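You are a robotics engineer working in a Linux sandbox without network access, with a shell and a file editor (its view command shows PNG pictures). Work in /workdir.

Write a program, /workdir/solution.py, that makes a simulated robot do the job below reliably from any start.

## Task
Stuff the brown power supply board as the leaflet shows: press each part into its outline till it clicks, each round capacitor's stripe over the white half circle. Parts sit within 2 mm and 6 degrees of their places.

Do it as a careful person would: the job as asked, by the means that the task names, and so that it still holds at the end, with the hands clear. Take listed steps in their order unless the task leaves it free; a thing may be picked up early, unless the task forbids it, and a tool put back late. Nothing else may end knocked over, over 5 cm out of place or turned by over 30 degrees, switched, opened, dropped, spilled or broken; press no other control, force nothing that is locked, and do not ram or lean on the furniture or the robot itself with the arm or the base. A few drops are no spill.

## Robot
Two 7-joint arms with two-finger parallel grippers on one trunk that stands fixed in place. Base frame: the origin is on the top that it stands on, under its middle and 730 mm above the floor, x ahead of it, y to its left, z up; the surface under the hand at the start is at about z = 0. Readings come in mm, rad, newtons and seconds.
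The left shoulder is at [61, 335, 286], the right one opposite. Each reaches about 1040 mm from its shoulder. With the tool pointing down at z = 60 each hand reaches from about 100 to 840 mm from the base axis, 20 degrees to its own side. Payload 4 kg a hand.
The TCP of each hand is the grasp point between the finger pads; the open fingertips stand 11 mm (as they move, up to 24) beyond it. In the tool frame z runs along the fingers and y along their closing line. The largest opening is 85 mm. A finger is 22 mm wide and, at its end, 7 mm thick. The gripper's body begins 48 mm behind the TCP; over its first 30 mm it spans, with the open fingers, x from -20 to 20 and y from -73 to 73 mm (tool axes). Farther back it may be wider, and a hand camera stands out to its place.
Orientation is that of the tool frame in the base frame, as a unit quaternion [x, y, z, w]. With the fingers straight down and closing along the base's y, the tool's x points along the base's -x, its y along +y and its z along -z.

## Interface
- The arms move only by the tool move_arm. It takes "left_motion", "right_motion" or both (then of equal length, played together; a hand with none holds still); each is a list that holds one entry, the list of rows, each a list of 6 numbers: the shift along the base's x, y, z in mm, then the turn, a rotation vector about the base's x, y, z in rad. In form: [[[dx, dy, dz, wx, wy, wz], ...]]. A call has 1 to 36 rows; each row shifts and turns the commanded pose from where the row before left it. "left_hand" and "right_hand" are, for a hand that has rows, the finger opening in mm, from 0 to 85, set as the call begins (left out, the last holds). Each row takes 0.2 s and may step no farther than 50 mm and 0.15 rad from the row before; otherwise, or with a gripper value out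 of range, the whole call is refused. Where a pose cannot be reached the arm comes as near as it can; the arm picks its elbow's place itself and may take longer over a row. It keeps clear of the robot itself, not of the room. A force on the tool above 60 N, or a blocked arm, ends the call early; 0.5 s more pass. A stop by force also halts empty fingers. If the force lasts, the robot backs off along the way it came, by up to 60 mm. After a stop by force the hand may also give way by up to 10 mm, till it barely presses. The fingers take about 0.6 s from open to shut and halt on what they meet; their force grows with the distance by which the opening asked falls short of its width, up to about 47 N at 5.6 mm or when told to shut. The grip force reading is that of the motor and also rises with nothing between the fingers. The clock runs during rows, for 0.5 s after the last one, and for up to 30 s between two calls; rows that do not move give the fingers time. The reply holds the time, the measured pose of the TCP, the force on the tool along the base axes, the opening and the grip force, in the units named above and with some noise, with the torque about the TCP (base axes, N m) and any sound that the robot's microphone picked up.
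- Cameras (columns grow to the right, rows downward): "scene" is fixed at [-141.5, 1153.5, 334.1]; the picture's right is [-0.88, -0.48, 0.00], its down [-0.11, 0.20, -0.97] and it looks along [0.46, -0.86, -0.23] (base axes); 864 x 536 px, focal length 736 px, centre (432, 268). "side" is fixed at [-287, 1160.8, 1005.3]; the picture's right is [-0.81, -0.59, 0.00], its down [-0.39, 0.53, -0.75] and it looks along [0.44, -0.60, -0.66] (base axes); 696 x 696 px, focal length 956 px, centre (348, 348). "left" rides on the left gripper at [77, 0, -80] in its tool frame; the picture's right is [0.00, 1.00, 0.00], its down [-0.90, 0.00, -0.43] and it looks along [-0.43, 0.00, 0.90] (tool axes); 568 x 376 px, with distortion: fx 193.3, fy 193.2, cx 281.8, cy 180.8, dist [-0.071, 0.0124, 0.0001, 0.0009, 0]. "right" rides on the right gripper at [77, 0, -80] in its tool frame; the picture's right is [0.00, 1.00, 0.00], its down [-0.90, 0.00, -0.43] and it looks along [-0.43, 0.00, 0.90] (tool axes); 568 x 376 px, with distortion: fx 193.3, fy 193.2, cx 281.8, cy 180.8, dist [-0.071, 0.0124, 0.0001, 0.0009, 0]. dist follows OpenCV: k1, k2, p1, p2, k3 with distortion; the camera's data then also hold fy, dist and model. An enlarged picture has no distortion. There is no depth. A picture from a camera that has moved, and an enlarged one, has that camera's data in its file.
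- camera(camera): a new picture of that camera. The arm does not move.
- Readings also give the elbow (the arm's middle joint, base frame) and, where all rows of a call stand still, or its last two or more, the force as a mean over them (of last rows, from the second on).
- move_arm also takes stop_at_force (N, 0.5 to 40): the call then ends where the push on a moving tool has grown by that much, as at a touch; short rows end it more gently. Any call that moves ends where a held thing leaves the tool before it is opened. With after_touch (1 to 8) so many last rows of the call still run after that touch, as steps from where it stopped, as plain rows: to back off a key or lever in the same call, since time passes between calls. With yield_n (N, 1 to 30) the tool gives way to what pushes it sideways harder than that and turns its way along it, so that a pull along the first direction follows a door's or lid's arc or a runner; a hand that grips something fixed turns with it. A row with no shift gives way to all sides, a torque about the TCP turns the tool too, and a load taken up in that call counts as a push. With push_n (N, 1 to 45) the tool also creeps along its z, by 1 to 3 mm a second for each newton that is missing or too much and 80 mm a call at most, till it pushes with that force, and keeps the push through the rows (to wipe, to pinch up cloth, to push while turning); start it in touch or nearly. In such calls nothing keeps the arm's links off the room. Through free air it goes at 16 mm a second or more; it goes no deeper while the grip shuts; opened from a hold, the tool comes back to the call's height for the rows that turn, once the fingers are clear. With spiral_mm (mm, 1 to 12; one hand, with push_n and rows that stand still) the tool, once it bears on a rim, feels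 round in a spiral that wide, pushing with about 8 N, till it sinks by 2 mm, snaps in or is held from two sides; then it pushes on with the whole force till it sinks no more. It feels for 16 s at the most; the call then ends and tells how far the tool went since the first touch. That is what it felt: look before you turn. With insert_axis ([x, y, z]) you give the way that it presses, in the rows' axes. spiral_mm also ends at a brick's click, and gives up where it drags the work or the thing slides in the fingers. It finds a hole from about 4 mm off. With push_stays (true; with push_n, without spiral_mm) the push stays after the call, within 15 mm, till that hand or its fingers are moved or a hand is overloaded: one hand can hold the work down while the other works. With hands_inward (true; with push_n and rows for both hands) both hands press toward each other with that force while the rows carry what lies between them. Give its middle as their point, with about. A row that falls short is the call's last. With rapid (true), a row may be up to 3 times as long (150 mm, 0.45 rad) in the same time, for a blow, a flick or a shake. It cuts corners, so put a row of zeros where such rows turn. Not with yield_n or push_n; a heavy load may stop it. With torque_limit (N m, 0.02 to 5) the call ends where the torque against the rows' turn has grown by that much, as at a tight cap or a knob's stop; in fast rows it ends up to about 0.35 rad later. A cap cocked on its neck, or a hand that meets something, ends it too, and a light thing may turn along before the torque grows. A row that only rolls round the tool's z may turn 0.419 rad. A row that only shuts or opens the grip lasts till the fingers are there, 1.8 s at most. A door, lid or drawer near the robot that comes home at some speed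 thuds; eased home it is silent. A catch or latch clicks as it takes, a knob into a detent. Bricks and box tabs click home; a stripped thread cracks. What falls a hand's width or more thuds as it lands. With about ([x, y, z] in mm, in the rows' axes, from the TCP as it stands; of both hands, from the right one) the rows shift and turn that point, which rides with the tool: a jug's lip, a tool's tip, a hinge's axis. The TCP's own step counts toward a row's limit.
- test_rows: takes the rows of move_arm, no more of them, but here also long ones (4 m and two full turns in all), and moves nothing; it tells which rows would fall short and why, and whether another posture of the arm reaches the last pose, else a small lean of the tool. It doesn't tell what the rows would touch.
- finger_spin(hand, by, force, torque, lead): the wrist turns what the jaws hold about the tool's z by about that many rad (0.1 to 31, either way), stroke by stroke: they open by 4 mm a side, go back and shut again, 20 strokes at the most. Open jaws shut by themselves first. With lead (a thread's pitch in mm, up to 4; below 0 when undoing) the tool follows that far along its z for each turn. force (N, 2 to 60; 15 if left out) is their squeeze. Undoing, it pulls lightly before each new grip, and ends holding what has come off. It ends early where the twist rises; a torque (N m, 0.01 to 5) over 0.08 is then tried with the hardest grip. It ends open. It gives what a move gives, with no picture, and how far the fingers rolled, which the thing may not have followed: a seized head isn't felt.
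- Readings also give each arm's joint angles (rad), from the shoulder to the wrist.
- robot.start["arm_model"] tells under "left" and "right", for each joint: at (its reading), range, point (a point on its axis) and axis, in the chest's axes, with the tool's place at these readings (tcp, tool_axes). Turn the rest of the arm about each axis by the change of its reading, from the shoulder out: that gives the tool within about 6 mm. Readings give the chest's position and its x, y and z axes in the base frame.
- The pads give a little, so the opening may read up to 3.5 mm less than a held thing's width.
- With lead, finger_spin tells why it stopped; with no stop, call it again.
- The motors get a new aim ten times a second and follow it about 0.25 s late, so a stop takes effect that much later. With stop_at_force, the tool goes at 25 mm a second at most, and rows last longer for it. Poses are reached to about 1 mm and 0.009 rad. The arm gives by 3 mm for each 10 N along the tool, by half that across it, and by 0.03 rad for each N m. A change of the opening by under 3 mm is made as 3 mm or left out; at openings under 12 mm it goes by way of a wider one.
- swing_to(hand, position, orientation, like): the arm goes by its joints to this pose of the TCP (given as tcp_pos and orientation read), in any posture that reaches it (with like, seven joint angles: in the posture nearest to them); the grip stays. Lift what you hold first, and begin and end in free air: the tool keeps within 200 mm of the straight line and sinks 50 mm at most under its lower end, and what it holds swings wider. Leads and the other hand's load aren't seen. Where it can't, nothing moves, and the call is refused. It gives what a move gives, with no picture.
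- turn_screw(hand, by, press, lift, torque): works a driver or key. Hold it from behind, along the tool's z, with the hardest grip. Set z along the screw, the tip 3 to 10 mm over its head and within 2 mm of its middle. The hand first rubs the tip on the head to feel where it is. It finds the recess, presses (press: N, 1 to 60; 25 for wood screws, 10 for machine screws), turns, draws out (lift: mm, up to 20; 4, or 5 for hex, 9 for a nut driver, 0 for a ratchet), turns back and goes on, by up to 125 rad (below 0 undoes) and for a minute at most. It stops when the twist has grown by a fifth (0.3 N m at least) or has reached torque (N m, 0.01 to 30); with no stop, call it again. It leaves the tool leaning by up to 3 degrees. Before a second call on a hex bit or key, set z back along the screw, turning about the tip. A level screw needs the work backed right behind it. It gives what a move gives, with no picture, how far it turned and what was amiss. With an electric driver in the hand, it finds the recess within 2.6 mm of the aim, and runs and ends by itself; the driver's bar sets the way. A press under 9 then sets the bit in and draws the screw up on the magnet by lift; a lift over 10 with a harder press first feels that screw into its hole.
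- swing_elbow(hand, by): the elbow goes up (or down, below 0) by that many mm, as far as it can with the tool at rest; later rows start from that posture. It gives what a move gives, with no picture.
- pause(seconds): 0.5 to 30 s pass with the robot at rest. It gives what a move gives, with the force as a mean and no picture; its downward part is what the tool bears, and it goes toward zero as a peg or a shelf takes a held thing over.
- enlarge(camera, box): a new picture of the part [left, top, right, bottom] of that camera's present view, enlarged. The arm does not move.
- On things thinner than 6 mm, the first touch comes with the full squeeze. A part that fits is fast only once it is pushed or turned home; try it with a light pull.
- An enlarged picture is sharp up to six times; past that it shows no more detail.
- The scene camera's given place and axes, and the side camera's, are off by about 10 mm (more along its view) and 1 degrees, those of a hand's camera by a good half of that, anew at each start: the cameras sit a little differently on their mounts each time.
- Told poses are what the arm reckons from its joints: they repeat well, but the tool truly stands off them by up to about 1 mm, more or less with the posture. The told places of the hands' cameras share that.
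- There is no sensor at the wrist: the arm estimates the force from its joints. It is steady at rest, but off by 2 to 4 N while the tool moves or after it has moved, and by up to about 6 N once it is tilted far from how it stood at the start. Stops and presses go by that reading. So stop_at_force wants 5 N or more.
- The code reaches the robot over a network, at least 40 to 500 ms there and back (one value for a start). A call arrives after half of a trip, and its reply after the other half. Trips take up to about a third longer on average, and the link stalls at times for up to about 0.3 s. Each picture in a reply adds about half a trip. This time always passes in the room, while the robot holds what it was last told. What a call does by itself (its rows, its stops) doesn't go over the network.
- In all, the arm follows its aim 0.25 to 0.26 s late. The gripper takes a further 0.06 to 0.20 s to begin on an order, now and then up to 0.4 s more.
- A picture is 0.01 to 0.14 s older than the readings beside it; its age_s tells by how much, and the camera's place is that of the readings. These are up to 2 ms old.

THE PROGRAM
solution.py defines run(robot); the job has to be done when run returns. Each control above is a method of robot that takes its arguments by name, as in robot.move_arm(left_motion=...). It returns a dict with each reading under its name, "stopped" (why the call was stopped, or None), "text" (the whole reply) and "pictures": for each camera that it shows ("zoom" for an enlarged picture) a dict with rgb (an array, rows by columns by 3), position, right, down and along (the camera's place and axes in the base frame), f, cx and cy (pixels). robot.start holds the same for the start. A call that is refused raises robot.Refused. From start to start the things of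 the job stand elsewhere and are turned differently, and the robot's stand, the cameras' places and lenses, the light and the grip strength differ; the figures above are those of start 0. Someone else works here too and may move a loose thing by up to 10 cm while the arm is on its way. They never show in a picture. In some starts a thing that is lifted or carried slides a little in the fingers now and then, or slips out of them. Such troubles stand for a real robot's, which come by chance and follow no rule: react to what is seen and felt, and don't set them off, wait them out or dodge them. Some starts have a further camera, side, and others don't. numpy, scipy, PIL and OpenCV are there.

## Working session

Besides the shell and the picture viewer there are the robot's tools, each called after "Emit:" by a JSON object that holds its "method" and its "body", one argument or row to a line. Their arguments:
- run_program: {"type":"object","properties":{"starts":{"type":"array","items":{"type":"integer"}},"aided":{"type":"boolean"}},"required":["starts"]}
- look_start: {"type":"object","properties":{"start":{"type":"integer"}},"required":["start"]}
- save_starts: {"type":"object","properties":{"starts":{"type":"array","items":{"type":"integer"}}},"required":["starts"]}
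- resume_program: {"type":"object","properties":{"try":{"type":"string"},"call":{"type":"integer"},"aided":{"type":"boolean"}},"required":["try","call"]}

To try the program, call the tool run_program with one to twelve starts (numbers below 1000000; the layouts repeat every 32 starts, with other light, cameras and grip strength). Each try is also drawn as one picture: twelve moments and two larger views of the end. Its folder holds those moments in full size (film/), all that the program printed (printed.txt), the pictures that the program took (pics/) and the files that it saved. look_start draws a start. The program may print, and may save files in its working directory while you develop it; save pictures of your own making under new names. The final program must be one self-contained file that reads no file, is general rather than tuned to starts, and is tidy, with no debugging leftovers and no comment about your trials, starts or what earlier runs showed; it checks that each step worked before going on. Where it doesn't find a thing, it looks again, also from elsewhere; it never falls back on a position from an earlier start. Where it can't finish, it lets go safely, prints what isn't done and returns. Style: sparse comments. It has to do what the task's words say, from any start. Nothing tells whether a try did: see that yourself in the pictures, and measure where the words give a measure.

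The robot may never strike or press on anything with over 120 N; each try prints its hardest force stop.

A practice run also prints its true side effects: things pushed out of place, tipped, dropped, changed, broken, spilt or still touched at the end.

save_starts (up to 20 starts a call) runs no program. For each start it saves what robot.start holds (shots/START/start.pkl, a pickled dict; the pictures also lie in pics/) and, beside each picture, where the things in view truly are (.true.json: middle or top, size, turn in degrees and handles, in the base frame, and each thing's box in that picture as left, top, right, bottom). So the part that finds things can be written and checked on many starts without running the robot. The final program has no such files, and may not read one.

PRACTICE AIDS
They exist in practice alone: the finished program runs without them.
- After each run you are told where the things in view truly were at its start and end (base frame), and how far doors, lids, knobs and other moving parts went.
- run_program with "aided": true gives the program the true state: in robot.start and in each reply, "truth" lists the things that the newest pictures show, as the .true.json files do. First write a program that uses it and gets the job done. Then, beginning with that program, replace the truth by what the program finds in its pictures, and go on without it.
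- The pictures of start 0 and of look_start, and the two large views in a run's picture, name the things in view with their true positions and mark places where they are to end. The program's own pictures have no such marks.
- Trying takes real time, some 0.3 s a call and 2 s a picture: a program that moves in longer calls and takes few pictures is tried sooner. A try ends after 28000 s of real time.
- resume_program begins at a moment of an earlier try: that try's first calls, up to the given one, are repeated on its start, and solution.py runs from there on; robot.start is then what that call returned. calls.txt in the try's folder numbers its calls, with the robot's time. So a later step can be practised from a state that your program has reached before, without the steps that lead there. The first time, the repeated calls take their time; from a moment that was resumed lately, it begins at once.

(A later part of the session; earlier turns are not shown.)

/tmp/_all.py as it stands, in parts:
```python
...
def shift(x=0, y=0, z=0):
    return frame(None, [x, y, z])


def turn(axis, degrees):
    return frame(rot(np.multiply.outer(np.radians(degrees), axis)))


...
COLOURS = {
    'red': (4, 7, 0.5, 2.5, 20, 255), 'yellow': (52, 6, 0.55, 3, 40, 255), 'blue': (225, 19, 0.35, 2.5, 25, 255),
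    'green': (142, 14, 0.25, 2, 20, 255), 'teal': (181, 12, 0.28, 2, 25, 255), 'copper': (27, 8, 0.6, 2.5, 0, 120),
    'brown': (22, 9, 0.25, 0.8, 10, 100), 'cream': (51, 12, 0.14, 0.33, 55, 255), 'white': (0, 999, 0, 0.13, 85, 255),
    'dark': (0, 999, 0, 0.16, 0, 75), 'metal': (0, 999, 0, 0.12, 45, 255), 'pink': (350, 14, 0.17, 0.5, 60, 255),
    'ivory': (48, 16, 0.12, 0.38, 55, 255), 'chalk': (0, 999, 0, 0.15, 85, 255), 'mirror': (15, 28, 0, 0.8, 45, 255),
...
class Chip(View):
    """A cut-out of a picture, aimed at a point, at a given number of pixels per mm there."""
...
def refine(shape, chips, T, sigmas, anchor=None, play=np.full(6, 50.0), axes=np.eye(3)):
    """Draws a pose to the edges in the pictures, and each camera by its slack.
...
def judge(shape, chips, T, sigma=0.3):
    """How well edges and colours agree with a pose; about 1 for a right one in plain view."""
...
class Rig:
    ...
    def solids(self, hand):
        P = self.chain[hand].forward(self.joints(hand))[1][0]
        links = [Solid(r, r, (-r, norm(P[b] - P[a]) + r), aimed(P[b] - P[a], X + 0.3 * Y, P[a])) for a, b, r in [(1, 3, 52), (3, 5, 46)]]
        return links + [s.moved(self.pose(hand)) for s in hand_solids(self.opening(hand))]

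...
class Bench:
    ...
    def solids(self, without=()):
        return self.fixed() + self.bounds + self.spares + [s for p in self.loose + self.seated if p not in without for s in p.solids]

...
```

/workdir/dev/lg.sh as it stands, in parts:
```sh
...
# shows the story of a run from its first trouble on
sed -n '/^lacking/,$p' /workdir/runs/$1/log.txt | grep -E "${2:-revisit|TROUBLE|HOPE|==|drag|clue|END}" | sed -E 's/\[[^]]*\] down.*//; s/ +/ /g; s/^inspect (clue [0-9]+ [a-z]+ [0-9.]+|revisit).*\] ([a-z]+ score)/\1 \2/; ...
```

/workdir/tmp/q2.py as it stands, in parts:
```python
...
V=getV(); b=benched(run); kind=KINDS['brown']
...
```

```bash
cd /workdir && cat src/i_job.py src/j_run.py
```

```text
# The job

class Job:
    def __init__(self, rig):
        self.rig = rig
        rig.room = [Solid(3000, 3000, (-100, 60)), Solid((0, 400), 2000, (0, 320), shift(450) @ turn(Y, 31)), Solid((680, 900), 2000, (0, 2000))]
        self.bench, self.scout, self.planner, self.lacking = None, None, None, 0

    def prepare(self):
        _TAG[0] = 'cal'
        for _ in range(3):
            with suppress(Trouble, self.rig.robot.Refused):
                self.bench = Bench(calibrate(self.rig, find_board(self.rig)))
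                break
        else:
            raise Hopeless('the board and its holes were not made out')
        self.scout, self.planner = Scout(self.rig, self.bench), Planner(self.rig, self.bench)
        self.scout.first_survey()
        self.lacking = len(self.scout.lacking())

    def held(self, hand):
        return self.rig.holding(hand).moved(self.rig.pose(hand))

    def hold(self, hand, gap=4.0):
        return Hold(inv(self.rig.holding(hand).pose), self.rig.opening(hand) + 0.3, 0, gap, hand=hand)

    def rise(self, hand):
        """Lifts a hand straight out of the clutter."""
        height = self.rig.pose(hand)[2, 3]
        top = max([45] + [p.middle[2] + p.kind.high[2] / 2 for p in (self.bench.seated if self.bench else [])])
        if height < top + 70:
            self.rig.step(hand, (top + 75 - height) * Z, pace=20)

    def approach(self, hand, goal, way, guarded=30):
        """Brings the tool to a goal, the last stretch gently and along a given way. Tells how far short a touch stopped it."""
        rig, near = self.rig, shift(*-guarded * way) @ goal
        stopped = rig.line(hand, near, pace=25, rest=2, stop_at_force=14)
        if stopped or max(apart(rig.pose(hand), near)) > 3:
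            raise Trouble(f'the {hand} hand does not get near: {stopped}')
        stopped = rig.line(hand, goal, pace=5, rest=2, stop_at_force=7)
        short = (goal - rig.pose(hand))[:3, 3] @ way
        debug('approach', hand, (goal - rig.pose(hand))[:3, 3], round(apart(goal, rig.pose(hand))[1], 2), rig.force(hand), bool(stopped))
        if stopped:
            rig.step(hand, -1.0 * way)
        return short

    def grip(self, hand, width):
        self.rig.fingers(hand, 0, rest=6)
        debug('grip', hand, round(width, 1), self.rig.opening(hand), self.rig.state[hand + '_gripper_force'], self.rig.force(hand))
        return abs(self.rig.opening(hand) - width + 0.8) < 3.2

    def own_view(self, hand, part):
        view = self.rig.glance(hand, part.middle, part.kind.reach + (4 if self.rig.load[hand] else 8))
        view.slack = 0.05
        return view

    def in_hand(self, hand):
        """A held part as the hand's own camera shows it."""
        _TAG[0] = 'load'
        part = self.held(hand)
        view = self.own_view(hand, part)
        axes = aimed(part.middle - view.pose[:3, 3], view.tool[:3, 1])[:3, :3]
        seen = self.bench.track([view], part, (1.5, 0.4, 0.3, 1, 2.5, 1), axes)[0]
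        debug('load', hand, 'score %.2f' % seen.score, np.round(seen.apart(part), 1), (seen.middle - part.middle) @ axes, versus(part))
        keep(seen, [view], part)
        return seen

    def pick(self, part, hold):
        rig, bench, hand = self.rig, self.bench, hold.hand
        rig.focus = part.middle
        rig.fingers(hand, hold.opening, rest=1)
        part.tried.append((hand, part.pose @ hold.pose))
        rig.travel(hand, hold.entry)
        rig.call('pause', seconds=0.5)
        _TAG[0] = 'hover'
        view = self.own_view(hand, part)
        seen = bench.track([view], part, (1.3, 1.3, 0.5, 1.5, 1.5, 2.5))[0]
        # A capacitor that has only rolled is gripped as was planned.
        lying = seen.pose @ turn(Z, part.kind.round * twist_between(inv(part.pose) @ seen.pose, np.eye(4)))
        far, angle = seen.apart(part)[0], apart(lying, part.pose)[1]
        debug('hover', 'score %.2f' % seen.score, seen.middle - part.middle, round(angle, 1), versus(seen))
        keep(seen, [view], part)
        (bench.seated if part in bench.seated else bench.loose).remove(part)
        goal, begin = lying @ hold.pose, rig.pose(hand)
        try:
            if seen.score < 0.45 or far > 4 or angle > 8:
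                raise Trouble('a part does not lie as it did')
            if self.approach(hand, goal, goal[:3, 2]) > 2:
                raise Trouble('the fingers met something')
            if not self.grip(hand, hold.width):
                raise Trouble('a grip missed')
            rig.load[hand] = seen.moved(inv(rig.pose(hand)))
            self.draw_out(hand, part, hold)
        except Trouble:
            rig.load[hand] = None
            rig.fingers(hand, hold.opening)
            rig.step(hand, min((begin - rig.pose(hand))[:3, 3] @ goal[:3, 2], 0) * goal[:3, 2], pace=15)
            self.rise(hand)
            if self.revisit(part) and len(part.tried) > 1:
                self.scout.follow(self.scout.overview(part.middle * [1, 1, 0]), 4)
            raise
        self.rise(hand)

    def draw_out(self, hand, part, hold):
        """Eases a gripped part out of its place. If it snags, it is slid along, and at last pulled patiently."""
        rig, start = self.rig, self.rig.pose(hand)

        def gets_to(by):
            stopped = rig.line(hand, shift(*by) @ start, pace=6, rest=0, stop_at_force=10)
            rig.holding(hand)
            return not stopped

        def comes_up():
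            return gets_to((rig.pose(hand) - start)[:3, 3] + 25 * Z)

        if gets_to(25 * hold.out) and hold.out[2] > 0.8 or comes_up():
            return
        debug('SNAG', (rig.pose(hand) - start)[:3, 3], hold.out)
        for by in [] if self.bench.on_board(part.middle) else self.planner.slides(part, hold):
            gets_to((rig.pose(hand) - start)[:3, 3] * [1, 1, 0])
            if gets_to(by) and comes_up():
                return
            debug(' slide', by, (rig.pose(hand) - start)[:3, 3])
        gets_to(0 * Z)
        zero = rig.force(hand)[2]
        for pull in (20, 20, 20, 30, 30, 40, 40):
            rig.step(hand, np.clip((pull + rig.force(hand)[2] - zero) / 3, 0, 7) * Z, pace=2, rest=18)
            rig.holding(hand)
            debug(' pull', pull, (rig.pose(hand) - start)[:3, 3], rig.force(hand))
            if (rig.pose(hand) - start)[2, 3] > 6 and comes_up():
                return
        rig.line(hand, start, pace=6, stop_at_force=10)
        raise Trouble('a part is caught')

    def revisit(self, part):
        """Looks anew where a part was, and notes it if it is there."""
        _TAG[0] = 'revisit'
        again = self.scout.inspect([key for key in KINDS if KINDS[key] is part.kind], part.middle)
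        if again:
            again.moves, again.tried = part.moves, part.tried
        return again

    def drag(self, part):
        """Shifts a part that cannot be gripped where it lies."""
        rig = self.rig
        self.bench.loose.remove(part)
        rig.focus, part.tried, part.moves = part.middle, [], part.moves + 1
        try:
            hand, goal, entry, way = self.planner.dragging(part)
            debug('drag', part.kind.label, part.middle, hand, way)
            rig.fingers(hand, 0, rest=1)
            rig.travel(hand, entry)
            self.approach(hand, shift(z=-5) @ goal, -Z)
            rig.rows(hand, np.zeros((4, 6)), push_n=7)
            rig.step(hand, 35 * way, pace=3, push_n=7, stop_at_force=20)
            part.middle = part.middle + (rig.pose(hand) - goal)[:3, 3] * [0.5, 0.5, 0]
            self.rise(hand)
        finally:
            self.revisit(part)

    def put_down(self, hand, moves=0):
        """Lays a held part on a free spot that both hands reach."""
        rig, load = self.rig, self.rig.holding(hand)
        pose, entry = self.planner.resting(hand)
        rig.travel(hand, entry)
        part = Part(load.kind, pose)
        part.moves = moves
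        self.approach(hand, shift(z=-4) @ pose @ inv(load.pose), -Z)
        rig.fingers(hand, rig.opening(hand) + 12)
        rig.load[hand] = None
        self.rise(hand)
        self.revisit(part)

    def measure(self, holder, views, twins=True):
        """Fits a held part to the other camera's views and the hand's own. Gives the fits as the other arm has them."""
        rig, part = self.rig, self.held(holder)
        own = self.own_view(holder, part)
        own.slack = 1.2
        for view in views:
            view.slack = 0.3
        found = self.bench.track(views + [own], part, (2.5, 2.5, 2.5, 4, 4, 4), twins=twins)
        best = found[0]
        debug('measure', holder, len(views), 'score %.2f lead %.2f' % (best.score, lead(found)), best.middle - part.middle, round(best.apart(part)[1], 1), versus(best))
        keep(best, views + [own], part)
        if best.score > 0.3:
            rig.load[holder] = best.moved(inv(own.tool) @ shift(*-best.offset))
        return found

    def examine(self, holder, views=()):
        """Looks at a held part with the other camera till it is sure which way round it is."""
        views, rig = list(views), self.rig
        for count in range(4):
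            part = self.held(holder)
            wish = 0.6 * SIGHTS @ part.pose[:3, 2] - np.abs(SIGHTS @ part.pose[:3, 2]) + part.kind.round * np.abs(SIGHTS @ part.pose[:3, 1])
            if count or not views:
                _TAG[0] = 'examine'
                own = View(None, 0, (0, 0), rig.pose(holder) @ rig.mount[holder])
                views.append(self.scout.another_look(part.middle, part.kind.reach + 6, views + [own], wish))
            found = self.measure(holder, views)
            if lead(found) > 0.06 and found[0].score > SURE:
                break
        if found[0].score < 0.3:
            raise Trouble('a held part is not made out')
        return views, found[0]

    def show(self, hand):
        """Holds a part up between the arms and measures how it sits in the fingers."""
        ways = slant(90 if hand == 'right' else -90, [0, 25, 50])
        self.rig.reach(hand, (aimed(ways, X, self.bench.clearing + 180 * Z)[:, None] @ turn(Z, range(0, 360, 30))).reshape(-1, 4, 4))
        self.examine(hand)

    def hand_over(self, giver, lasts):
        """Passes a part to the other hand, and gives that hand's hold."""
        rig, planner, taker = self.rig, self.planner, OTHER[giver]
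        for _ in range(3):
            rig.travel(giver, planner.offer(self.hold(giver), lasts))
            views, part = self.examine(giver)
            for _ in range(3):
                last, entry = planner.taking(self.hold(giver), lasts, part)
                if last is None:
                    break
                if max(apart(rig.pose(taker), part.pose @ last.pose @ shift(z=-75))) < 12 and len(views) > 1:
                    return self.take(giver, last, part)
                rig.fingers(taker, last.opening, rest=1)
                rig.travel(taker, entry)
                rig.call('pause', seconds=0.5)
                _TAG[0] = 'taker'
                views.append(rig.glance(taker, part.middle, part.kind.reach + 6))
                part = self.measure(giver, views)[0]
        raise Trouble('the hands do not meet')

    def take(self, giver, last, part):
        rig, taker, goal = self.rig, last.hand, part.pose @ last.pose
        rig.fingers(taker, last.opening, rest=1)
        if self.approach(taker, goal, goal[:3, 2]) > 1.5 or not self.grip(taker, last.width):
            rig.fingers(taker, last.opening)
            rig.step(taker, -70 * goal[:3, 2], pace=15)
            last.cost += 2
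            raise Trouble('the taking hand did not get hold')
        rig.load[taker], rig.load[giver] = part.moved(inv(goal)), None
        rig.fingers(giver, rig.opening(giver) + 9)
        rig.step(giver, -25 * rig.pose(giver)[:3, 2], pace=6, rest=0)
        rig.step(giver, -45 * rig.pose(giver)[:3, 2], pace=15, rest=3)
        _TAG[0] = 'giver'
        self.examine(taker, [rig.glance(giver, part.middle, part.kind.reach + 6)])
        return last

    def push(self, hand, most):
        """Presses straight down, harder step by step, till something snaps in or gives way."""
        rig, start, zero = self.rig, self.rig.pose(hand), self.rig.force(hand)
        force, total, moved, by = 0 * Z, 0 * Z, 0 * Z, -2.2 * Z
        for _ in range(20):
            if 'snap' in rig.heard or force[2] > most or moved[2] < -5.5:
                break
            stopped = rig.step(hand, by, pace=2, rest=2)
            total, moved, force = total + by, (rig.pose(hand) - start)[:3, 3], rig.force(hand) - zero
            debug(' push', moved, force, total, stopped, rig.heard)
            if stopped:
                return 'snap' in rig.heard
            # The arm gives more along the tool than across it; this keeps the force upright.
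            by = 0.2 * force * [1, 1, 0] + (total - moved) * min(5.5 / max(force[2], 1), 1.5)
            by = by if by[2] < -1 else -2.2 * Z
        rig.step(hand, moved - total, pace=5)
        return 'snap' in rig.heard

    def feel(self, hand, seat, offset):
        """Sets a held part on its place and feels for the holes. Tells whether the pins went in."""
        rig = self.rig
        if self.approach(hand, shift(*offset, PIN + 1.5) @ seat @ self.hold(hand).pose, -Z, guarded=22) > 2:
            return False
        rig.heard = ''
        stopped = rig.rows(hand, np.zeros((2, 6)), push_n=4, spiral_mm=3, insert_axis=[0, 0, -1]) or ''
        *aside, height = (self.held(hand).pose - seat)[:3, 3]
        debug('spiral', apply(inv(seat), self.held(hand).pose[:3, 3]), rig.force(hand), [l[-30:] for l in rig.state['text'].splitlines() if 'first touch' in l], (stopped or '')[22:-46], rig.heard)
        return 'snap' in rig.heard or norm(aside) < 3.5 and height < (PIN + 0.5 if 'sank' in stopped else PIN / 2)

    def insert(self, hand, seat):
        rig, bench, kind = self.rig, self.bench, self.held(hand).kind
        for count, offset in enumerate([(0, 0), (0, 0), (0, 0), (2.5, 0), (-2.5, 0), (0, 2.5), (0, -2.5)]):
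            if count in (1, 2):
                self.show(hand)
            hold = self.hold(hand, gap=0.5)
            (entry,), (cost,) = self.planner.entries(hand, seat @ hold.pose, -Z, (70, 100, 140))
            if np.isinf(cost) or min(hold.gaps([p.solids[0] for p in bench.seated], seat)) < -0.5:
                raise Trouble('a part cannot be seated as it is held')
            rig.travel(hand, entry)
            far, angle = self.in_hand(hand).apart(self.held(hand))
            if (far < 1 and angle < 4 or count >= 2) and self.feel(hand, seat, offset):
                break
            self.rise(hand)
        else:
            self.lacking = 0
            raise Trouble('the pins do not find their holes')
        if kind.round and 'snap' not in rig.heard:
            twist = twist_between(self.in_hand(hand).pose, seat)
            debug('twist', round(twist, 1))
            if abs(twist) > 1.2:
                rig.line(hand, seat @ turn(Z, np.clip(twist, -8, 8)) @ inv(seat) @ rig.pose(hand), rest=2)
        home, lean = self.push(hand, 30), rig.pose(hand)[:3, :3]
        rig.load[hand] = None
        rig.fingers(hand, rig.opening(hand) + 5)
        self.rise(hand)
        self.confirm(hand, Part(kind, seat), home, lean)

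    def confirm(self, hand, part, home, lean):
        """Notes a part as seated if it has clicked, or does under a harder press, and its stripe is where it belongs."""
        _TAG[0] = 'seated'
        bench, view = self.bench, self.own_view(hand, part)
        found = bench.track([view], part, (1.5, 1.5, 0.8, 2, 2, 2), twins=part.kind.round)
        seen = found[0]
        debug('seated', home, 'score %.2f lead %.2f' % (seen.score, lead(found)), seen.middle - part.middle, round(seen.apart(part)[1], 1), 'twist %.1f' % twist_between(seen.pose, part.pose), versus(seen))
        keep(seen, [view], part)
        turned = part.kind.round and seen.score > SURE and lead(found) > 0.1 and abs(twist_between(seen.pose, part.pose)) > 5.3
        if turned or not home and (seen.score < 0.3 or seen.apart(part)[0] > 6 or not self.press(hand, seen, lean)):
            if not self.revisit(part) and seen.score > SURE:
                bench.loose.append(seen)
            raise Trouble('a part did not click home as it should')
        bench.seated.append(part)
        self.rig.room = bench.room()

    def press(self, hand, part, lean):
        """Presses a part home with the tips of the shut fingers."""
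        rig = self.rig
        rig.fingers(hand, 0)
        top = apply(part.pose, np.r_[part.kind.pins.mean(0), part.kind.high[2]])
        goal = frame(lean, top - lowest_tip(frame(lean)) - 5 * Z)
        home = self.approach(hand, goal, -Z) < 9 and self.push(hand, 50)
        self.rise(hand)
        return home

    def choose(self, kind, lasts):
        """The part to move next, one of this kind or one that is in the way, and the hold for it, if there is one."""
        bench, scout, planner = self.bench, self.scout, self.planner
        scout.search(lambda: len(scout.lacking()) <= self.lacking, rounds=3)
        if not scout.search(lambda: any(p.kind is kind for p in bench.loose)):
            raise Hopeless(f'a {kind.name} was not found')
        self.lacking = len(scout.lacking())
        strays = [p for p in bench.loose if bench.on_board(p.middle)]
        wanted, options = strays[:1] or [p for p in bench.loose if p.kind is kind], []
        for part in wanted:
            hold = len(part.tried) < 4 and planner.plan(part, lasts if part.kind is kind else [])
            options += [(part, hold)] if hold else []
            if hold and hold.cost < 3:
                break
        if options:
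            return min(options, key=lambda o: o[1].cost)
        # Where dragging has not freed it, even a seated neighbour has to make room.
        stuck = wanted[0]
        for part in sorted(bench.loose + bench.seated * (stuck.moves > 1), key=lambda p: p.solids[0].distance(stuck.middle)):
            hold = part not in wanted and part.solids[0].distance(stuck.middle) < 50 and planner.plan(part, [])
            if hold:
                return part, hold
        return stuck, None

    def todo(self):
        taken = [p.pose[:3, 3] for p in self.bench.seated] if self.bench else []
        return [slot for slot in SLOTS if not any(norm(at - self.bench.seat(slot)[:3, 3]) < 1 for at in taken)]

    def stuff(self, slot):
        rig, kind, seat = self.rig, KINDS[slot[0]], self.bench.seat(slot)
        lasts = self.planner.last_holds(kind, seat)
        for _ in range(20):
            try:
                self.recover()
                part, hold = self.choose(kind, lasts)
                if hold is None:
                    self.drag(part)
                    continue
                debug('==', slot, round(rig.state['time']), part.kind.label, part.middle, hold.hand, hold.aim, 'cost %.1f w %.1f gap %.1f' % (hold.cost, hold.width, hold.gap), hold.pose[:3, 1], 'down', (part.pose @ hold.pose)[:3, 2])
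                self.pick(part, hold)
                if hold.aim == 'move':
                    self.put_down(hold.hand, part.moves + 1)
                    continue
                if hold.aim == 'give':
                    hold = self.hand_over(hold.hand, lasts)
                else:
                    self.show(hold.hand)
                hold.cost += 1
                return self.insert(hold.hand, hold.seat)
            except (Trouble, rig.robot.Refused) as trouble:
                debug('TROUBLE', round(rig.state['time']), trouble)
        raise Hopeless(f'a {kind.name} could not be seated')

    def recover(self):
        """Leaves both hands empty and in free air."""
        for hand in HANDS:
            self.rise(hand)
        for hand in HANDS:
            if self.rig.load[hand]:
                self.put_down(hand)

    def finish(self):
        """Lets go of what is held and takes the hands away."""
        rig = self.rig
        for _ in range(3):
            with suppress(Trouble, rig.robot.Refused):
                self.recover()
                for hand in HANDS:
                    rig.park(hand)
                return
        for hand in HANDS:
            if rig.load[hand]:
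                rig.step(hand, -rig.pose(hand)[2, 3] * Z, stop_at_force=7)
                rig.fingers(hand, rig.opening(hand) + 12)
                self.rise(hand)


def run(robot):
    job = Job(Rig(robot))
    try:
        job.prepare()
        dump(job)
        for _ in range(2 * len(SLOTS)):
            if job.todo():
                job.stuff(job.todo()[0])
    except (Trouble, Hopeless, robot.Refused) as trouble:
        print(f'Stopped: {trouble}.')
    finally:
        job.finish()
    debug('END', len(SLOTS) - len(job.todo()), 'cpu', _time.process_time(), 'time', job.rig.state['time'])
    print('Not seated: ' + ', '.join(KINDS[slot[0]].name for slot in job.todo()) if job.todo() else 'All parts are seated.')
```

View /workdir/tmp/a.png

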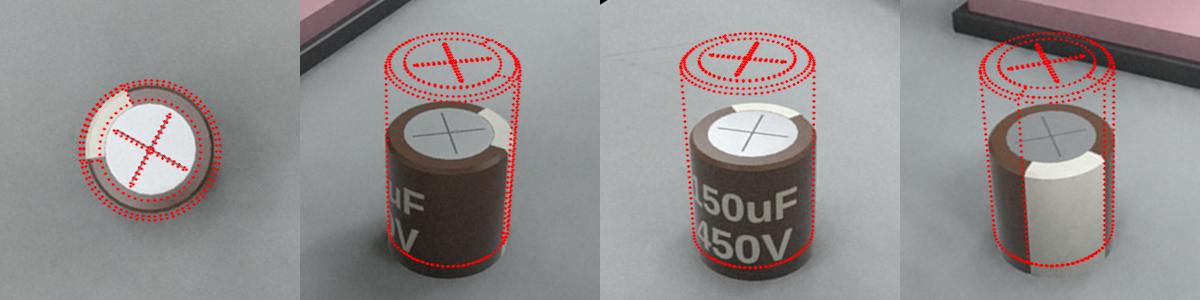

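```bash
cd /workdir && export OMP_NUM_THREADS=1 OPENBLAS_NUM_THREADS=1; cat > tmp/q3.py <<'E'
exec(open('/workdir/tmp/q2.py').read().split("views=V")[0])
for key in [k for k in V if k.startswith(('revisit','clue'))]:
    views=V[key]
    place=np.array([420,169.6,14.])
    fine=[Chip(v,place,45,4.5,b.solids(),COLOURS) for v in views]
    res=[]
    for z in range(-20,6,3):
        T=shift(420.5,169.6,z)@turn(Z,222)
        T=refine(kind,fine,T,(1.5,1,0.7,0.5,0.35,0.3)); res.append((judge(kind,fine,T),z,T))
    res.sort(key=lambda r:-r[0]); T=res[0][2]; print(key,round(res[0][0],2),T[:3,3],T[:3,2])
E
python3 tmp/q3.py; awk '$1>=1540 && $1<=1562' runs/034_start39/trace.txt | cut -c1-250
```

```text
revisit 1.15 [421.24 169.97 -12.23] [-0. -0.  1.]
clue 1 any 1.59 420.6 171.6 11.0 0.88 [420.98 169.92 -12.73] [0. 0. 1.]
clue 1 brown 1.59 415.3 166.7 11.0 0.99 [421.09 170.06 -12.52] [ 0.   -0.01  1.  ]
clue 2 dark 1.21 414.9 160.5 11.0 1.06 [421.12 169.32 -12.4 ] [0.01 0.   1.  ]
clue 3 dark 1.17 428.8 181.4 11.0 0.97 [421.34 169.6  -12.43] [0.01 0.   1.  ]
clue 4 any 1.07 419.0 160.0 11.0 0.92 [421.46 169.55 -12.65] [ 0.01 -0.    1.  ]
1541 2980.1 swing_to right 1 [0 0 0 0 0 0] {} [397.1, -168.8, 257.5] [-0.4, -0.7, -1.6] 34.0 None []
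1542 2982.7 swing_to right 1 [0 0 0 0 0 0] {} [366.7, -399.0, 235.3] [-0.4, -0.3, -1.1] 34.0 None []
1543 2985.7 swing_to left 1 [0 0 0 0 0 0] {} [329.4, 109.3, 179.9] [2.7, -0.2, 2.0] 24.4 None []
1544 2987.9 swing_to right 1 [0 0 0 0 0 0] {} [399.1, -184.7, 258.7] [0.1, -1.4, -1.0] 34.0 None []
1545 2990.0 swing_to right 1 [0 0 0 0 0 0] {} [373.4, 19.9, 216.0] [-0.4, -1.4, -2.2] 34.0 None []
1546 2991.1 pause left 1 [0 0 0 0 0 0] {'seconds': 0.5} [329.8, 109.5, 180.0] [2.7, -0.3, 2.0] 24.4 None []
1549 2994.7 swing_to right 1 [0 0 0 0 0 0] {} [398.8, -185.2, 260.3] [-0.4, -1.4, 0.5] 34.0 None []
1550 2996.8 swing_to right 1 [0 0 0 0 0 0] {} [366.7, -398.9, 235.4] [-0.7, -0.2, -0.3] 34.0 None []
1551 2999.6 swing_to left 1 [0 0 0 0 0 0] {} [420.3, 169.7, 124.7] [0.3, -1.8, 0.0] 24.4 None []
1552 3002.3 move_arm left 4 [ -0.38  -0.02 -43.85   0.     0.     0.  ] {'stop_at_force': 14} [419.5, 169.6, 80.6] [0.7, -0.4, 0.5] 24.4 None []
1553 3004.4 move_arm left 8 [  0.42   0.08 -29.75   0.    -0.    -0.01] {'stop_at_force': 7} [420.2, 169.2, 55.9] [0.4, 0.4, 0.4] 24.4 stopped in row 7 (left hand): the force on the tool changed by as much as was asked; the commanded pose now lies on
1554 3005.5 move_arm left 2 [0. 0. 1. 0. 0. 0.] {} [420.3, 169.0, 56.9] [0.7, 0.4, -0.5] 24.4 None []
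1555 3007.1 move_arm left 4 [0. 0. 0. 0. 0. 0.] {'left_hand': 36.4} [420.3, 169.0, 56.9] [0.8, 0.5, -0.6] 36.3 None []
1556 3008.7 move_arm left 5 [ 0.    0.   78.82  0.    0.    0.  ] {} [420.5, 169.0, 136.3] [0.8, 0.3, 0.7] 36.3 None []
1557 3012.7 swing_to left 1 [0 0 0 0 0 0] {} [290.0, 543.1, 236.1] [-0.9, 0.8, -0.1] 35.9 None []
1558 3014.9 swing_to right 1 [0 0 0 0 0 0] {} [478.1, -176.1, 237.9] [-0.3, -0.7, -0.3] 34.0 None []
1559 3017.2 swing_to right 1 [0 0 0 0 0 0] {} [409.1, 112.0, 114.1] [-1.3, 0.8, -1.1] 34.0 None []
1560 3018.4 pause left 1 [0 0 0 0 0 0] {'seconds': 0.5} [290.4, 542.8, 236.0] [-0.8, 0.7, -0.1] 35.9 None []
1562 3021.6 swing_to left 1 [0 0 0 0 0 0] {} [447.0, 215.2, 126.8] [-1.5, 1.4, 0.4] 35.9 None []
```

```bash
cd /workdir && cat src/h_holds.py
```

```text
# Choosing how to hold a part

COARSE, FINE = (np.vstack([s.points(step * (1 + i)) for i, s in enumerate(finger_solids(0)[:4:2])]) - fingertip(0) * Z
                for step in (11, 2.5))
FLIPS = turn(Z, [0, 180])


class Hold:
    """The pose of a tool in the frame of a part, the part's width there, and the gap beside each finger as it comes."""

    def __init__(self, pose, width, cost, gap=4.0, **more):
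        self.pose, self.width, self.cost, self.gap, self.opening = pose, width, cost, gap, width + 2 * gap
        self.__dict__.update(more)

    def gaps(self, solids, part_pose=np.eye(4)):
        """How far the fingers and the rest of the hand keep from some solids."""
        body = np.vstack([s.points(8 if i < 4 else 16) for i, s in enumerate(hand_solids(self.opening)[4:])])
        return [clearance(solids, apply(part_pose @ self.pose, P), 12).min() for P in (finger_cloud(FINE, self.width, self.gap), body)]


def finger_cloud(points, width, gap):
    width = np.asarray(width)[..., None, None]
    P = points + Y * (width / 2 + gap * (points[:, 1:2] > 3)) + Z * fingertip(width)
    return np.concatenate([P, P * [1, -1, 1]], -2)


def lowest_tip(T):
    """The middle of the lowest part of the shut fingertips, for some poses of the tool."""
    tips = apply(T, grid([-11, 11], [-7, 7], [fingertip(0)]))
    low = tips[..., 2:] < tips[..., 2:].min(-2, keepdims=True) + 1
    return (tips * low).sum(-2) / low.sum(-2)


def risk(gap, usual):
    return np.where(gap > 0.35 * usual, (usual / np.clip(gap, 0.1, 3 * usual)) ** 2, np.inf)


def holds(kind, R, sway=99):
    """The holds with the tool turned by R: their poses, widths, costs for how little the pads bear on, and where they bear."""
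    hull = kind.hull @ R
    low, high = hull.min(0), hull.max(0)
    tips = np.c_[kind.pins, np.full(len(kind.pins), 0.3 - PIN)] @ R * [1, 0, 1]
    cells = np.vstack([grid(np.arange(low[0] + 0.4, high[0]), [0], np.arange(low[2] + 0.4, high[2])), tips])
    enter, leave = np.array([piece.span(cells @ R.T, R[:, 1]) for piece in kind.pieces]).transpose(1, 0, 2)
    sides = np.array([np.where(leave > enter, side, -99).max(0) for side in (leave, -enter)], 'f4')
    cells, sides = cells[sides[0] > -99][:, ::2].astype('f4'), sides[:, sides[0] > -99]
    sway = int(min(sway, (high[0] - low[0]) / 2 + 7))
    spots = grid(kind.middle @ R[:, 0] + np.arange(-sway, sway + 1), np.arange(low[2] + 3, min(high[2] + 3, low[2] + 34))).astype('f4')
    bite = np.minimum(11 - np.abs(cells[:, 0] - spots[:, :1]), spots[:, 1:] - cells[:, 1])
    faces, middles, spreads, bites = [], [], [], []
    for side in sides:
        faces.append(np.where(bite > -1, side, -99).max(1))
        touch = ((bite > 1) & (side > faces[-1][:, None] - 0.35)).astype('f4')
        bites.append((touch * bite).max(1))
        touch /= touch.sum(1, keepdims=True) + 1e-6
        middles.append(touch @ cells)
        spreads.append(np.sqrt(np.maximum(touch @ (cells ** 2).sum(1) - (middles[-1] ** 2).sum(1), 0)))
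    askew = np.maximum(norm(middles[0] - middles[1], axis=1) - np.ptp(spreads, axis=0), 0)
    cost = (3 / np.clip(np.min(bites, 0), 0.1, 10)) ** 2 + (1.6 / (np.mean(spreads, 0) + 0.3)) ** 2 + np.minimum(askew / 2.5, 1.7) ** 2
    good = (cost < 8) & (faces[0] + faces[1] > 6.5)
    width, centre = (faces[0] + faces[1])[good], (faces[0] - faces[1])[good] / 2
    poses = frame(R, np.c_[spots[good, 0], centre, spots[good, 1] - fingertip(width)] @ R.T)
    return poses, width, cost[good], np.insert(np.mean(middles, 0)[good], 1, centre, 1) @ R.T


def pick_turns(part):
    """Turns of the tool in the frame of a lying part, each with a cost; the dear ones grip it askew."""
    kind, down = part.kind, -part.pose[2, :3]
    closings = [(X, 0), (Y, 0), (Z, 2)]
    if kind.round:
        level = unit(np.cross(Z, down + 1e-6 * Y))
        closings = [(turn(Z, a)[:3, :3] @ level, 0) for a in range(0, 180, 15)] + closings[2:]
    closings += [(c @ part.pose[:3, :3], 5) for c in slant(range(0, 180, 12), 90)]
    found = []
    for closing, cost in closings:
        square = [a for a in np.r_[np.eye(3), -np.eye(3)] if abs(a @ closing) < 1e-3 and a @ down > 0.57]
        steep = turn(closing, [0, 15, -15, 30, -30, 45, -45])[:, :3, :3] @ unit(down - closing * (down @ closing))
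        for way in square + [a for a in steep if a @ down > 0.57 and all(a @ b < 0.995 for b in square)]:
            found.append((cost + 3 * (1 - way @ down) + 0.15 * (np.abs(way).max() < 0.999), aimed(way, closing)[:3, :3]))
    return sorted(found, key=lambda f: f[0])


class Planner:
    def __init__(self, rig, bench):
        self.rig, self.bench = rig, bench

    def entries(self, hand, goals, way=None, backs=(70, 100, 135), beyond=3):
        """For each goal of the tool, a posture to come from along the tool or another way, and its cost."""
        rig, goals = self.rig, np.reshape(goals, (-1, 1, 4, 4))
        way = goals[..., :3, 2] if way is None else way
        Q, cost = rig.postures(hand, frame(None, -np.array(backs)[:, None] * way) @ goals, travel=0.2)
        Q, cost = Q.reshape(len(goals), -1, 7), cost.reshape(len(goals), -1) + np.arange(len(backs))
        Q, cost = Q[np.arange(len(Q)), cost.argmin(1)], cost.min(1)
        some = np.isfinite(cost)
        if some.any():
            ends, ok = rig.chain[hand].solve((frame(None, beyond * way) @ goals)[some], Q[some], rounds=12)
            ok &= (np.abs(ends - Q[some]).max(1) < 0.9) & (ends[:, 3] > 0.5) & (rig.gaps(hand, ends, at_work=True) > 5)
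            cost[some] += np.where(ok, 8 * np.maximum(0.8 - ends[:, 3], 0), np.inf)
        return Q, cost

    def last_holds(self, kind, seat):
        """Holds from above with which a hand can press a part home, the cheapest first. Near its base an arm has to lean the tool."""
        around = [s for p in self.bench.seated for s in p.solids] + [self.bench.fixture[0].moved(shift(z=1.5))]
        leans, found = np.array([0, 9, -9, 17, -17, 25, -25]), []
        turns = (turn(Z, range(0, 360, 30 if kind.round else 90)) @ turn(X, 180))[:, None] @ turn(Y, leans)
        for hand in HANDS:
            efforts = self.entries(hand, seat @ shift(z=kind.high[2] / 2) @ turns @ shift(z=-23), -Z, (100, 140), 14)[1]
            for options, costs in zip(turns, 0.06 * efforts.reshape(len(turns), -1) + (leans / 22) ** 2):
                if np.isinf(costs.min()):
                    continue
                poses, widths, cost, bearing = holds(kind, options[costs.argmin(), :3, :3], sway=7)
                gap = clearance(around, apply(seat @ poses, finger_cloud(COARSE, widths, 2.5)), 12).min(1)
                cost = cost + costs.min() + risk(gap, 2.2) + (norm(bearing[:, :2] - kind.middle[:2], axis=1) / 4) ** 2
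                cost = cost + (((kind.middle - poses[:, :3, 3]) * poses[:, :3, 0]).sum(1) / 14) ** 2
                height = (poses[:, :3, 3] * poses[:, :3, 2]).sum(1) + fingertip(widths)
                height = height / poses[:, 2, 2]
                best = {round(height[i]): i for i in np.argsort(-cost) if np.isfinite(cost[i])}
                found += [Hold(flip @ poses[i], widths[i], cost[i], hand=hand, seat=seat @ flip, height=height[i])
                          for i in best.values() for flip in FLIPS[:2 - kind.keyed]]
        return sorted(found, key=lambda h: h.cost)

    def takings(self, first, lasts):
        """The best of the last holds that keep clear of the giving hand's hold, each with its cost and the postures to meet in."""
        giver = [s.moved(first.pose) for opening in (first.width, first.width + 9) for s in hand_solids(opening)]
        lasts, found = [h for h in lasts if h.hand != first.hand], []
        if lasts:
            poses, widths, cost = (np.array([getattr(h, key) for h in lasts]) for key in ('pose', 'width', 'cost'))
            cost = cost + risk(clearance(giver[:6], apply(poses, finger_cloud(COARSE, widths, 4)), 12).min(1), 1.0)
            for i in np.argsort(cost)[:min(12, np.isfinite(cost).sum())]:
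                fingers, body = lasts[i].gaps(giver)
                found.append((lasts[i].cost + risk(fingers, 1.0) + risk(body, 4), lasts[i]))
        return sorted([f for f in found if np.isfinite(f[0])], key=lambda f: f[0])

    def meeting(self, first, last):
        """Where one hand can offer a part to the other one: the giver's posture, or None."""
        rig, side = self.rig, 1 if last.hand == 'right' else -1
        ways = slant(side * np.array([50, 90, 130]), [25, 45, 65, 90])
        turns = (aimed(ways, X + 0.1 * Z)[:, None] @ turn(Z, range(0, 360, 20)) @ frame(last.pose[:3, :3].T)).reshape(-1, 4, 4)
        giving, taking = turns[:, :3, :3] @ first.pose[:3, 2], turns[:, :3, :3] @ last.pose[:3, 2]
        cost = 2 * norm(unit(taking - giving) - side * Y, axis=1) + 2 * np.maximum(giving[:, 2] + 0.5, 0)
        turns, cost = turns[np.argsort(cost)[:30]], np.sort(cost)[:30]
        for place in [self.bench.clearing + 165 * Z, (320, -10, 165), (340, 0, 240), (400, -60, 300)]:
            poses = shift(*place) @ turns
            giver, giving = rig.postures(first.hand, poses @ first.pose, margin=18, travel=0.2)
            taker, taking = self.entries(last.hand, poses @ last.pose, backs=(75,))
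            for i in np.argsort(cost + giving + taking)[:6]:
                if np.isfinite(giving[i] + taking[i]) and rig.gaps(last.hand, taker[i], giver[i])[0] > 3:
                    return giver[i]
        return None

    def way_out(self, part, hold):
        """A direction in which a gripped part comes free, and its cost."""
        around = self.bench.solids([part])
        P = apply(part.pose, np.vstack([part.kind.faces[::3, :3], apply(hold.pose, finger_cloud(COARSE, hold.width, 0))]))
        ways = np.r_[[Z, -(part.pose @ hold.pose)[:3, 2]], -slant(range(0, 360, 30), [25, 55, 85])]
        legs = np.array([(3, 0), (7, 0), (12, 0), (18, 0), (25, 0), (25, 8), (25, 18), (25, 30)])
        before = np.minimum(clearance(around, P, 3), 1.0)
        moved = P + (legs[:, :1] * ways[:, None] + legs[:, 1:] * Z)[:, :, None]
        scrape = np.maximum(before - clearance(around, moved, 3), 0).max((1, 2))
        cost = np.maximum(scrape - 0.5, 0) + 0.5 * (1 - ways[:, 2])
        return ways[cost.argmin()], cost.min()

    def slides(self, part, hold):
        """Shifts of a gripped part along an edge of the board, either way as far as it and the hand seem to run free."""
        around, P = self.bench.solids([part]), apply(part.pose, part.kind.faces[::3, :3])
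        before = np.minimum(clearance(around, P, 3), 1.0)

        def free(by):
            return (before - clearance(around, P + by, 3)).max() < 1.5 and min(hold.gaps(around, shift(*by) @ part.pose)) > -0.5

        def run(way):
            return list(takewhile(free, np.outer(np.arange(1, 11) * 12.5, way)))[1::2]

        outward = [edge * np.sign(edge @ (part.middle - self.bench.board[:3, 3])) for edge in self.bench.plane[:3, :2].T]
        return max((run(edge) + run(-edge) for edge in outward), key=len)

    def picks(self, part, lasts, R, base):
        """The most promising picks with one turn of the tool."""
        bench, found = self.bench, []
        poses, widths, cost, _ = holds(part.kind, R)
        above = apply(part.pose @ poses, finger_cloud(COARSE[COARSE[:, 2] > -1], widths, 2))[..., 2].min(1) > 0.5
        poses, widths, cost = poses[above], widths[above], cost[above]
        around, gaps = bench.solids([part]) + [bench.table.moved(shift(z=-1))], np.array([4.5, 2.5, 1.3])
        room = np.array([risk(clearance(around, apply(part.pose @ poses, finger_cloud(COARSE, widths, g)), 5).min(1), 1.4) for g in gaps])
        choice = (room + (1.3 / gaps[:, None]) ** 2).argmin(0)
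        room = room[choice, np.arange(len(poses))]
        cost = cost + base + room + (1.3 / gaps[choice]) ** 2
        if not np.isfinite(cost).any():
            return found
        top = apply(poses, finger_cloud(COARSE[COARSE[:, 2] > -15], widths, 0))[..., 2].max(1)
        for hand in HANDS:
            onward = {'move': 0 * top + 3.5 + 3 * part.moves}
            if base < 2:
                onward['give'] = np.min([h.cost + risk(h.height - top, 1.0) for h in lasts if h.hand != hand] + [top + np.inf], 0)
            for flip, effort in zip(FLIPS, self.entries(hand, part.pose @ poses[cost.argmin()] @ FLIPS)[1]):
                for aim, more in onward.items():
                    total = cost + more + 0.06 * effort
                    best = np.argsort(total)[:np.isfinite(total).sum()]
                    best = best[np.sort(np.unique(top[best].round(), return_index=True)[1])][:3]
                    found += [Hold(poses[i] @ flip, widths[i], total[i], gaps[choice[i]], hand=hand, aim=aim, room=room[i], onward=more[i])
                              for i in best]
        return found

    def complete(self, part, pick, lasts, limit):
        """Checks a pick closely and adds what that shows to its cost, as long as this keeps under a limit."""
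        goal = part.pose @ pick.pose
        fingers, body = pick.gaps(self.bench.solids([part]) + [self.bench.table.moved(shift(z=-1))], part.pose)
        pick.cost += risk(fingers, 1.4) - pick.room + risk(body, 3)
        pick.cost += sum(4 for hand, T in part.tried if hand == pick.hand and max(apart(T, goal)) < 12)
        if pick.cost < limit:
            (pick.entry,), (effort,) = self.entries(pick.hand, goal)
            pick.out, scrape = self.way_out(part, pick)
            pick.cost += scrape + 0.01 * effort
        if pick.cost < limit and pick.aim == 'give':
            rest, pick.cost = pick.cost - pick.onward, np.inf
            for cost, last in self.takings(pick, lasts)[:4]:
                if rest + cost < limit and self.meeting(pick, last) is not None:
                    pick.cost = rest + cost
                    break

    def plan(self, part, lasts):
        """The best way to pick a part up: to seat it, to give it to the other hand or to move it. None if there is none."""
        best, limit, turns = None, 40, pick_turns(part)
        found = [Hold(h.pose, h.width, h.cost, gap, hand=h.hand, aim='seat', room=-(1.3 / gap) ** 2, seat=h.seat)
                 for h in lasts if part.pose[2, :3] @ h.pose[:3, 2] < -0.7 for gap in (4.5, 2.5)]
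        for low, high, enough in [(0, 0.1, 3.2), (0.1, 4.9, 8), (4.9, 99, 99)]:
            found += [p for base, R in turns if low <= base + 1e-6 < high for p in self.picks(part, lasts, R, base)]
            for pick in sorted(found, key=lambda p: p.cost)[:250]:
                if pick.cost < limit:
                    self.complete(part, pick, lasts, limit)
                if pick.cost < limit:
                    best, limit = pick, pick.cost - 0.15
            found = []
            if best and best.cost < enough + 1.5 * (best.aim == 'move'):
                break
        return best

    def offer(self, first, lasts):
        for _, last in self.takings(first, lasts)[:6]:
            posture = self.meeting(first, last)
            if posture is not None:
                return posture
        raise Trouble('the other hand cannot take a part')

    def taking(self, first, lasts, part):
        """The best hold with which the other hand can take a part as it is offered, and the posture to come from."""
        rig, options = self.rig, []
        for cost, last in self.takings(first, lasts):
            (entry,), (effort,) = self.entries(last.hand, part.pose @ last.pose, backs=(75,))
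            if np.isfinite(effort) and rig.gaps(last.hand, entry, rig.joints(first.hand))[0] > 0:
                away = max(apart(rig.pose(last.hand), part.pose @ last.pose @ shift(z=-75))) > 12
                options.append((cost + 0.03 * effort + 0.5 * away, last, entry))
        return min(options, key=lambda o: o[0])[1:] if options else (None, None)

    def resting(self, hand):
        """A pose for a held part on a free spot that both hands reach, and the posture to come from."""
        bench, load = self.bench, self.rig.holding(hand)
        kind, along = load.kind, load.pose[2, :3]
        downs = np.array([Z, -Z, unit(along * [1, 1, 0] + 1e-6 * X)] if kind.round else [Z, -Z, X, -X, Y, -Y])
        down = downs[np.argmax(downs @ along - 0.3 * (downs[:, 2] < -0.9))]
        turns = turn(Z, range(0, 360, 30)) @ turn(X, 180) @ inv(aimed(down, X + 0.3 * Y + 0.2 * Z))
        spots = bench.clearing + grid(np.arange(-70, 230, 20), np.arange(-140, 160, 20), [0])
        ring = spots[:, None] + 50 * slant(range(0, 360, 30), 90)
        spots = spots + bench.ground(spots)[:, None] * Z
        level = np.abs(bench.ground(ring) - spots[:, 2:]).max(1) < 1
        free = clearance([s for s in bench.solids() if s not in bench.pads], spots + 15 * Z, 90)
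        cost = norm(spots - bench.clearing - 70 * X, axis=1) - 4 * free + 300 * ~level + 12 * spots[:, 2] + RANDOM.uniform(0, 20, len(spots))
        for spot in spots[np.argsort(cost)[:12]]:
            poses = np.array([kind.rested(T, spot) for T in turns])
            entries, effort = self.entries(hand, poses @ inv(load.pose), -Z)
            if np.isfinite(effort.min()):
                return poses[effort.argmin()], entries[effort.argmin()]
        raise Trouble('there is no spot to lay a part on')

    def dragging(self, part):
        """How shut fingers can drag a part toward free space: the hand, its pose on the part, the posture to come from, and the way."""
        around, P = self.bench.solids([part]), apply(part.pose, part.kind.faces[::3, :3])
        ways = slant(range(0, 360, 20), 90)
        room = sum(clearance(around, P[P[:, 2] >= part.middle[2]] + far * ways[:, None], 5).min(1) for far in (8, 20, 35))
        way = ways[np.argmax(room + 2 * ways @ unit([380, 100, 0] - part.middle) + RANDOM.uniform(0, 2, len(ways)))]
        top, aside = np.r_[part.middle[:2], P[:, 2].max()], grid(range(-12, 13, 6), range(-12, 13, 6), [0])
        turns = aimed(np.r_[[-Z], slant(range(0, 360, 45), [20, 35])], X)[:, None] @ turn(Z, range(0, 360, 30))
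        turns, fingers = turns.reshape(-1, 4, 4), finger_cloud(COARSE, 0, 0)
        goals = (frame(None, top + aside)[:, None] @ frame(None, -lowest_tip(turns)) @ turns).reshape(-1, 4, 4)
        clouds = apply(goals, fingers)
        cost = risk(clearance(around, clouds, 8).min(1), 2) + 10 * (1 + goals[:, 2, 2]) + norm(aside, axis=1).repeat(len(turns)) / 6
        cost[part.solids[0].distance(clouds - 1.5 * Z).min(1) > -0.5] = np.inf
        some, options = np.argsort(cost * RANDOM.uniform(1, 3, len(cost)))[:300], []
        for hand in HANDS:
            entries, effort = self.entries(hand, goals[some], -Z)
            best = np.argmin(cost[some] + 0.1 * effort)
            options.append((cost[some[best]] + 0.1 * effort[best], hand, goals[some[best]], entries[best], way))
        cost, *best = min(options, key=lambda o: o[0])
        if np.isinf(cost):
            raise Trouble(f'a {part.kind.name} is out of reach')
        return best
```

```bash
cd /workdir && for r in runs/026_* runs/028_* runs/034_*; do grep -B3 -A3 "cannot be seated" $r/log.txt | grep -E "load|measure|TROUBLE|inspect" | sed -E 's/ +/ /g' | cut -c1-140 | sed "s/^/${r:5:3}_${r##*start} /"; done | head -120; cat runs/026_*/log.txt runs/028_*/log.txt runs/034_*/log.txt | grep TROUBLE | sed -E 's/TROUBLE [0-9]+ //; s/(left|right)//; s/stopped.*/STOP/' | sort | uniq -c | sort -rn
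```

```text
026_10 measure right 4 score 0.76 lead 0.07 [-0.65 0.32 0.8 ] 0.7 #501
026_10 TROUBLE 903 a part cannot be seated as it is held
026_10 inspect revisit ['relay'] [300. -20. 7.88] relay score 1.17 lead 0.11 3 [298.95 -19.79 8.04] [-0. -1. -0.02] 946
026_14 measure right 1 score 1.25 lead 0.42 [0.37 0.19 0.14] 0.8 #892
026_14 TROUBLE 2058 a part cannot be seated as it is held
026_14 inspect revisit ['green'] [420. -40. 17.15] green score 0.88 lead 0.21 3 [421.08 -18.48 8.02] [-0.93 0.36 0.01] 2105
026_7 measure left 1 score 0.75 lead 0.21 [-0.07 -0.61 -0.25] 0.8 #688
026_7 TROUBLE 1372 a part cannot be seated as it is held
026_7 inspect revisit ['red'] [540. -40. 13.75] red score 0.93 lead 0.26 3 [523.56 -43.23 5.94] [0. 1. 0.04] 1414
028_34 measure left 1 score 1.42 lead 0.37 [-1.51 2.24 -0.53] 10.6 #1335
028_34 TROUBLE 2705 a part cannot be seated as it is held
028_34 inspect revisit ['brown'] [360. -20. 24.15] brown score 0.01 lead 0.01 2 [348.82 -2.48 18.09] [ 0.8 0.51 -0.33] 2735
028_34 inspect clue 1 brown 2.09 347.1 -3.9 11.0 ['brown'] [347.1 -3.88 11. ] brown score 1.00 lead 0.19 3 [340.93 4.84 12.58] [ 0.82 0.57 -0.01] 2
028_35 measure right 1 score 0.72 lead 0.07 [-0.05 0.09 0.17] 1.0 #424
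028_35 load right score 0.56 [1.6 0.2] [1.59 0.04 0.05] #428
028_35 measure right 1 score 1.09 lead 0.10 [ 0.51 -0.81 -2.12] 1.5 #434
028_35 TROUBLE 780 a part cannot be seated as it is held
028_35 inspect revisit ['relay'] [400. -60. 24.95] relay score 0.99 lead 0.08 3 [400.47 -61.52 24.97] [-0. 0. 1.] 812
028_37 measure left 1 score 0.85 lead 0.12 [0.12 0.64 0.58] 1.6 #677
028_37 TROUBLE 1360 a part cannot be seated as it is held
028_37 inspect revisit ['red'] [520. -80. 13.75] red score 1.09 lead 0.31 3 [526.54 -62.63 5.93] [-0.02 1. -0.02] 1400
028_37 measure right 1 score 0.97 lead 0.24 [ 0.08 0.29 -0.27] 0.8 #1352
028_37 TROUBLE 2844 a part cannot be seated as it is held
028_37 inspect revisit ['teal'] [520. -80. 14.07] teal score 0.88 lead 0.10 3 [520.12 -80.08 14.12] [-0. -0.01 1. ] 2902
028_40 measure right 1 score 0.92 lead 0.07 [ 0.13 -0.01 -0.14] 2.0 #797
028_40 TROUBLE 1746 a part cannot be seated as it is held
028_40 inspect revisit ['yellow'] [440. 60. 14.] yellow score 0.94 lead 0.09 3 [458.1 64.44 6.45] [-0.03 1. -0. ] 1796
028_46 measure right 1 score 1.12 lead 0.41 [-0.47 -0.38 0.03] 0.6 #1149
028_46 TROUBLE 2384 a part cannot be seated as it is held
028_46 inspect revisit ['green'] [400. -40. 17.15] green score 0.85 lead 0.33 3 [397.61 -18.14 8.03] [-0.98 0.22 0. ] 2434
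034_39 measure left 1 score 1.50 lead 0.18 [-0.51 -0.04 -0.16] 0.4 #1538
034_39 load left score 1.07 [2.2 3.4] [2.17 0.06 0.04] #1540
034_39 measure left 1 score 1.43 lead 0.37 [-0.5 -1.17 -3.01] 4.0 #1548
034_39 TROUBLE 2991 a part cannot be seated as it is held
034_39 inspect revisit ['brown'] [420. 169.63 24.15] brown score 0.14 lead 0.00 2 [420.19 169.38 22.39] [ 0.04 -0.01 1. ] 3023
034_39 inspect clue 1 any 1.59 420.6 171.6 11.0 ['sink', 'short', 'black', 'long', 'brown'] [420.64 171.63 11. ] short score 0.33 lead 0.08 3 [416.
     45 the  arm was STOP
     26 a part slipped out
     20 a red dipped capacitor is out of reach
     13 a grip missed
     10 a part cannot be seated as it is held
      7 a part does not lie as it did
      3 the  hand does not get near: STOP
      2 the other hand cannot take a part
      2 the fingers met something
      2 the  arm finds no free way
      1 a held part is not made out
```

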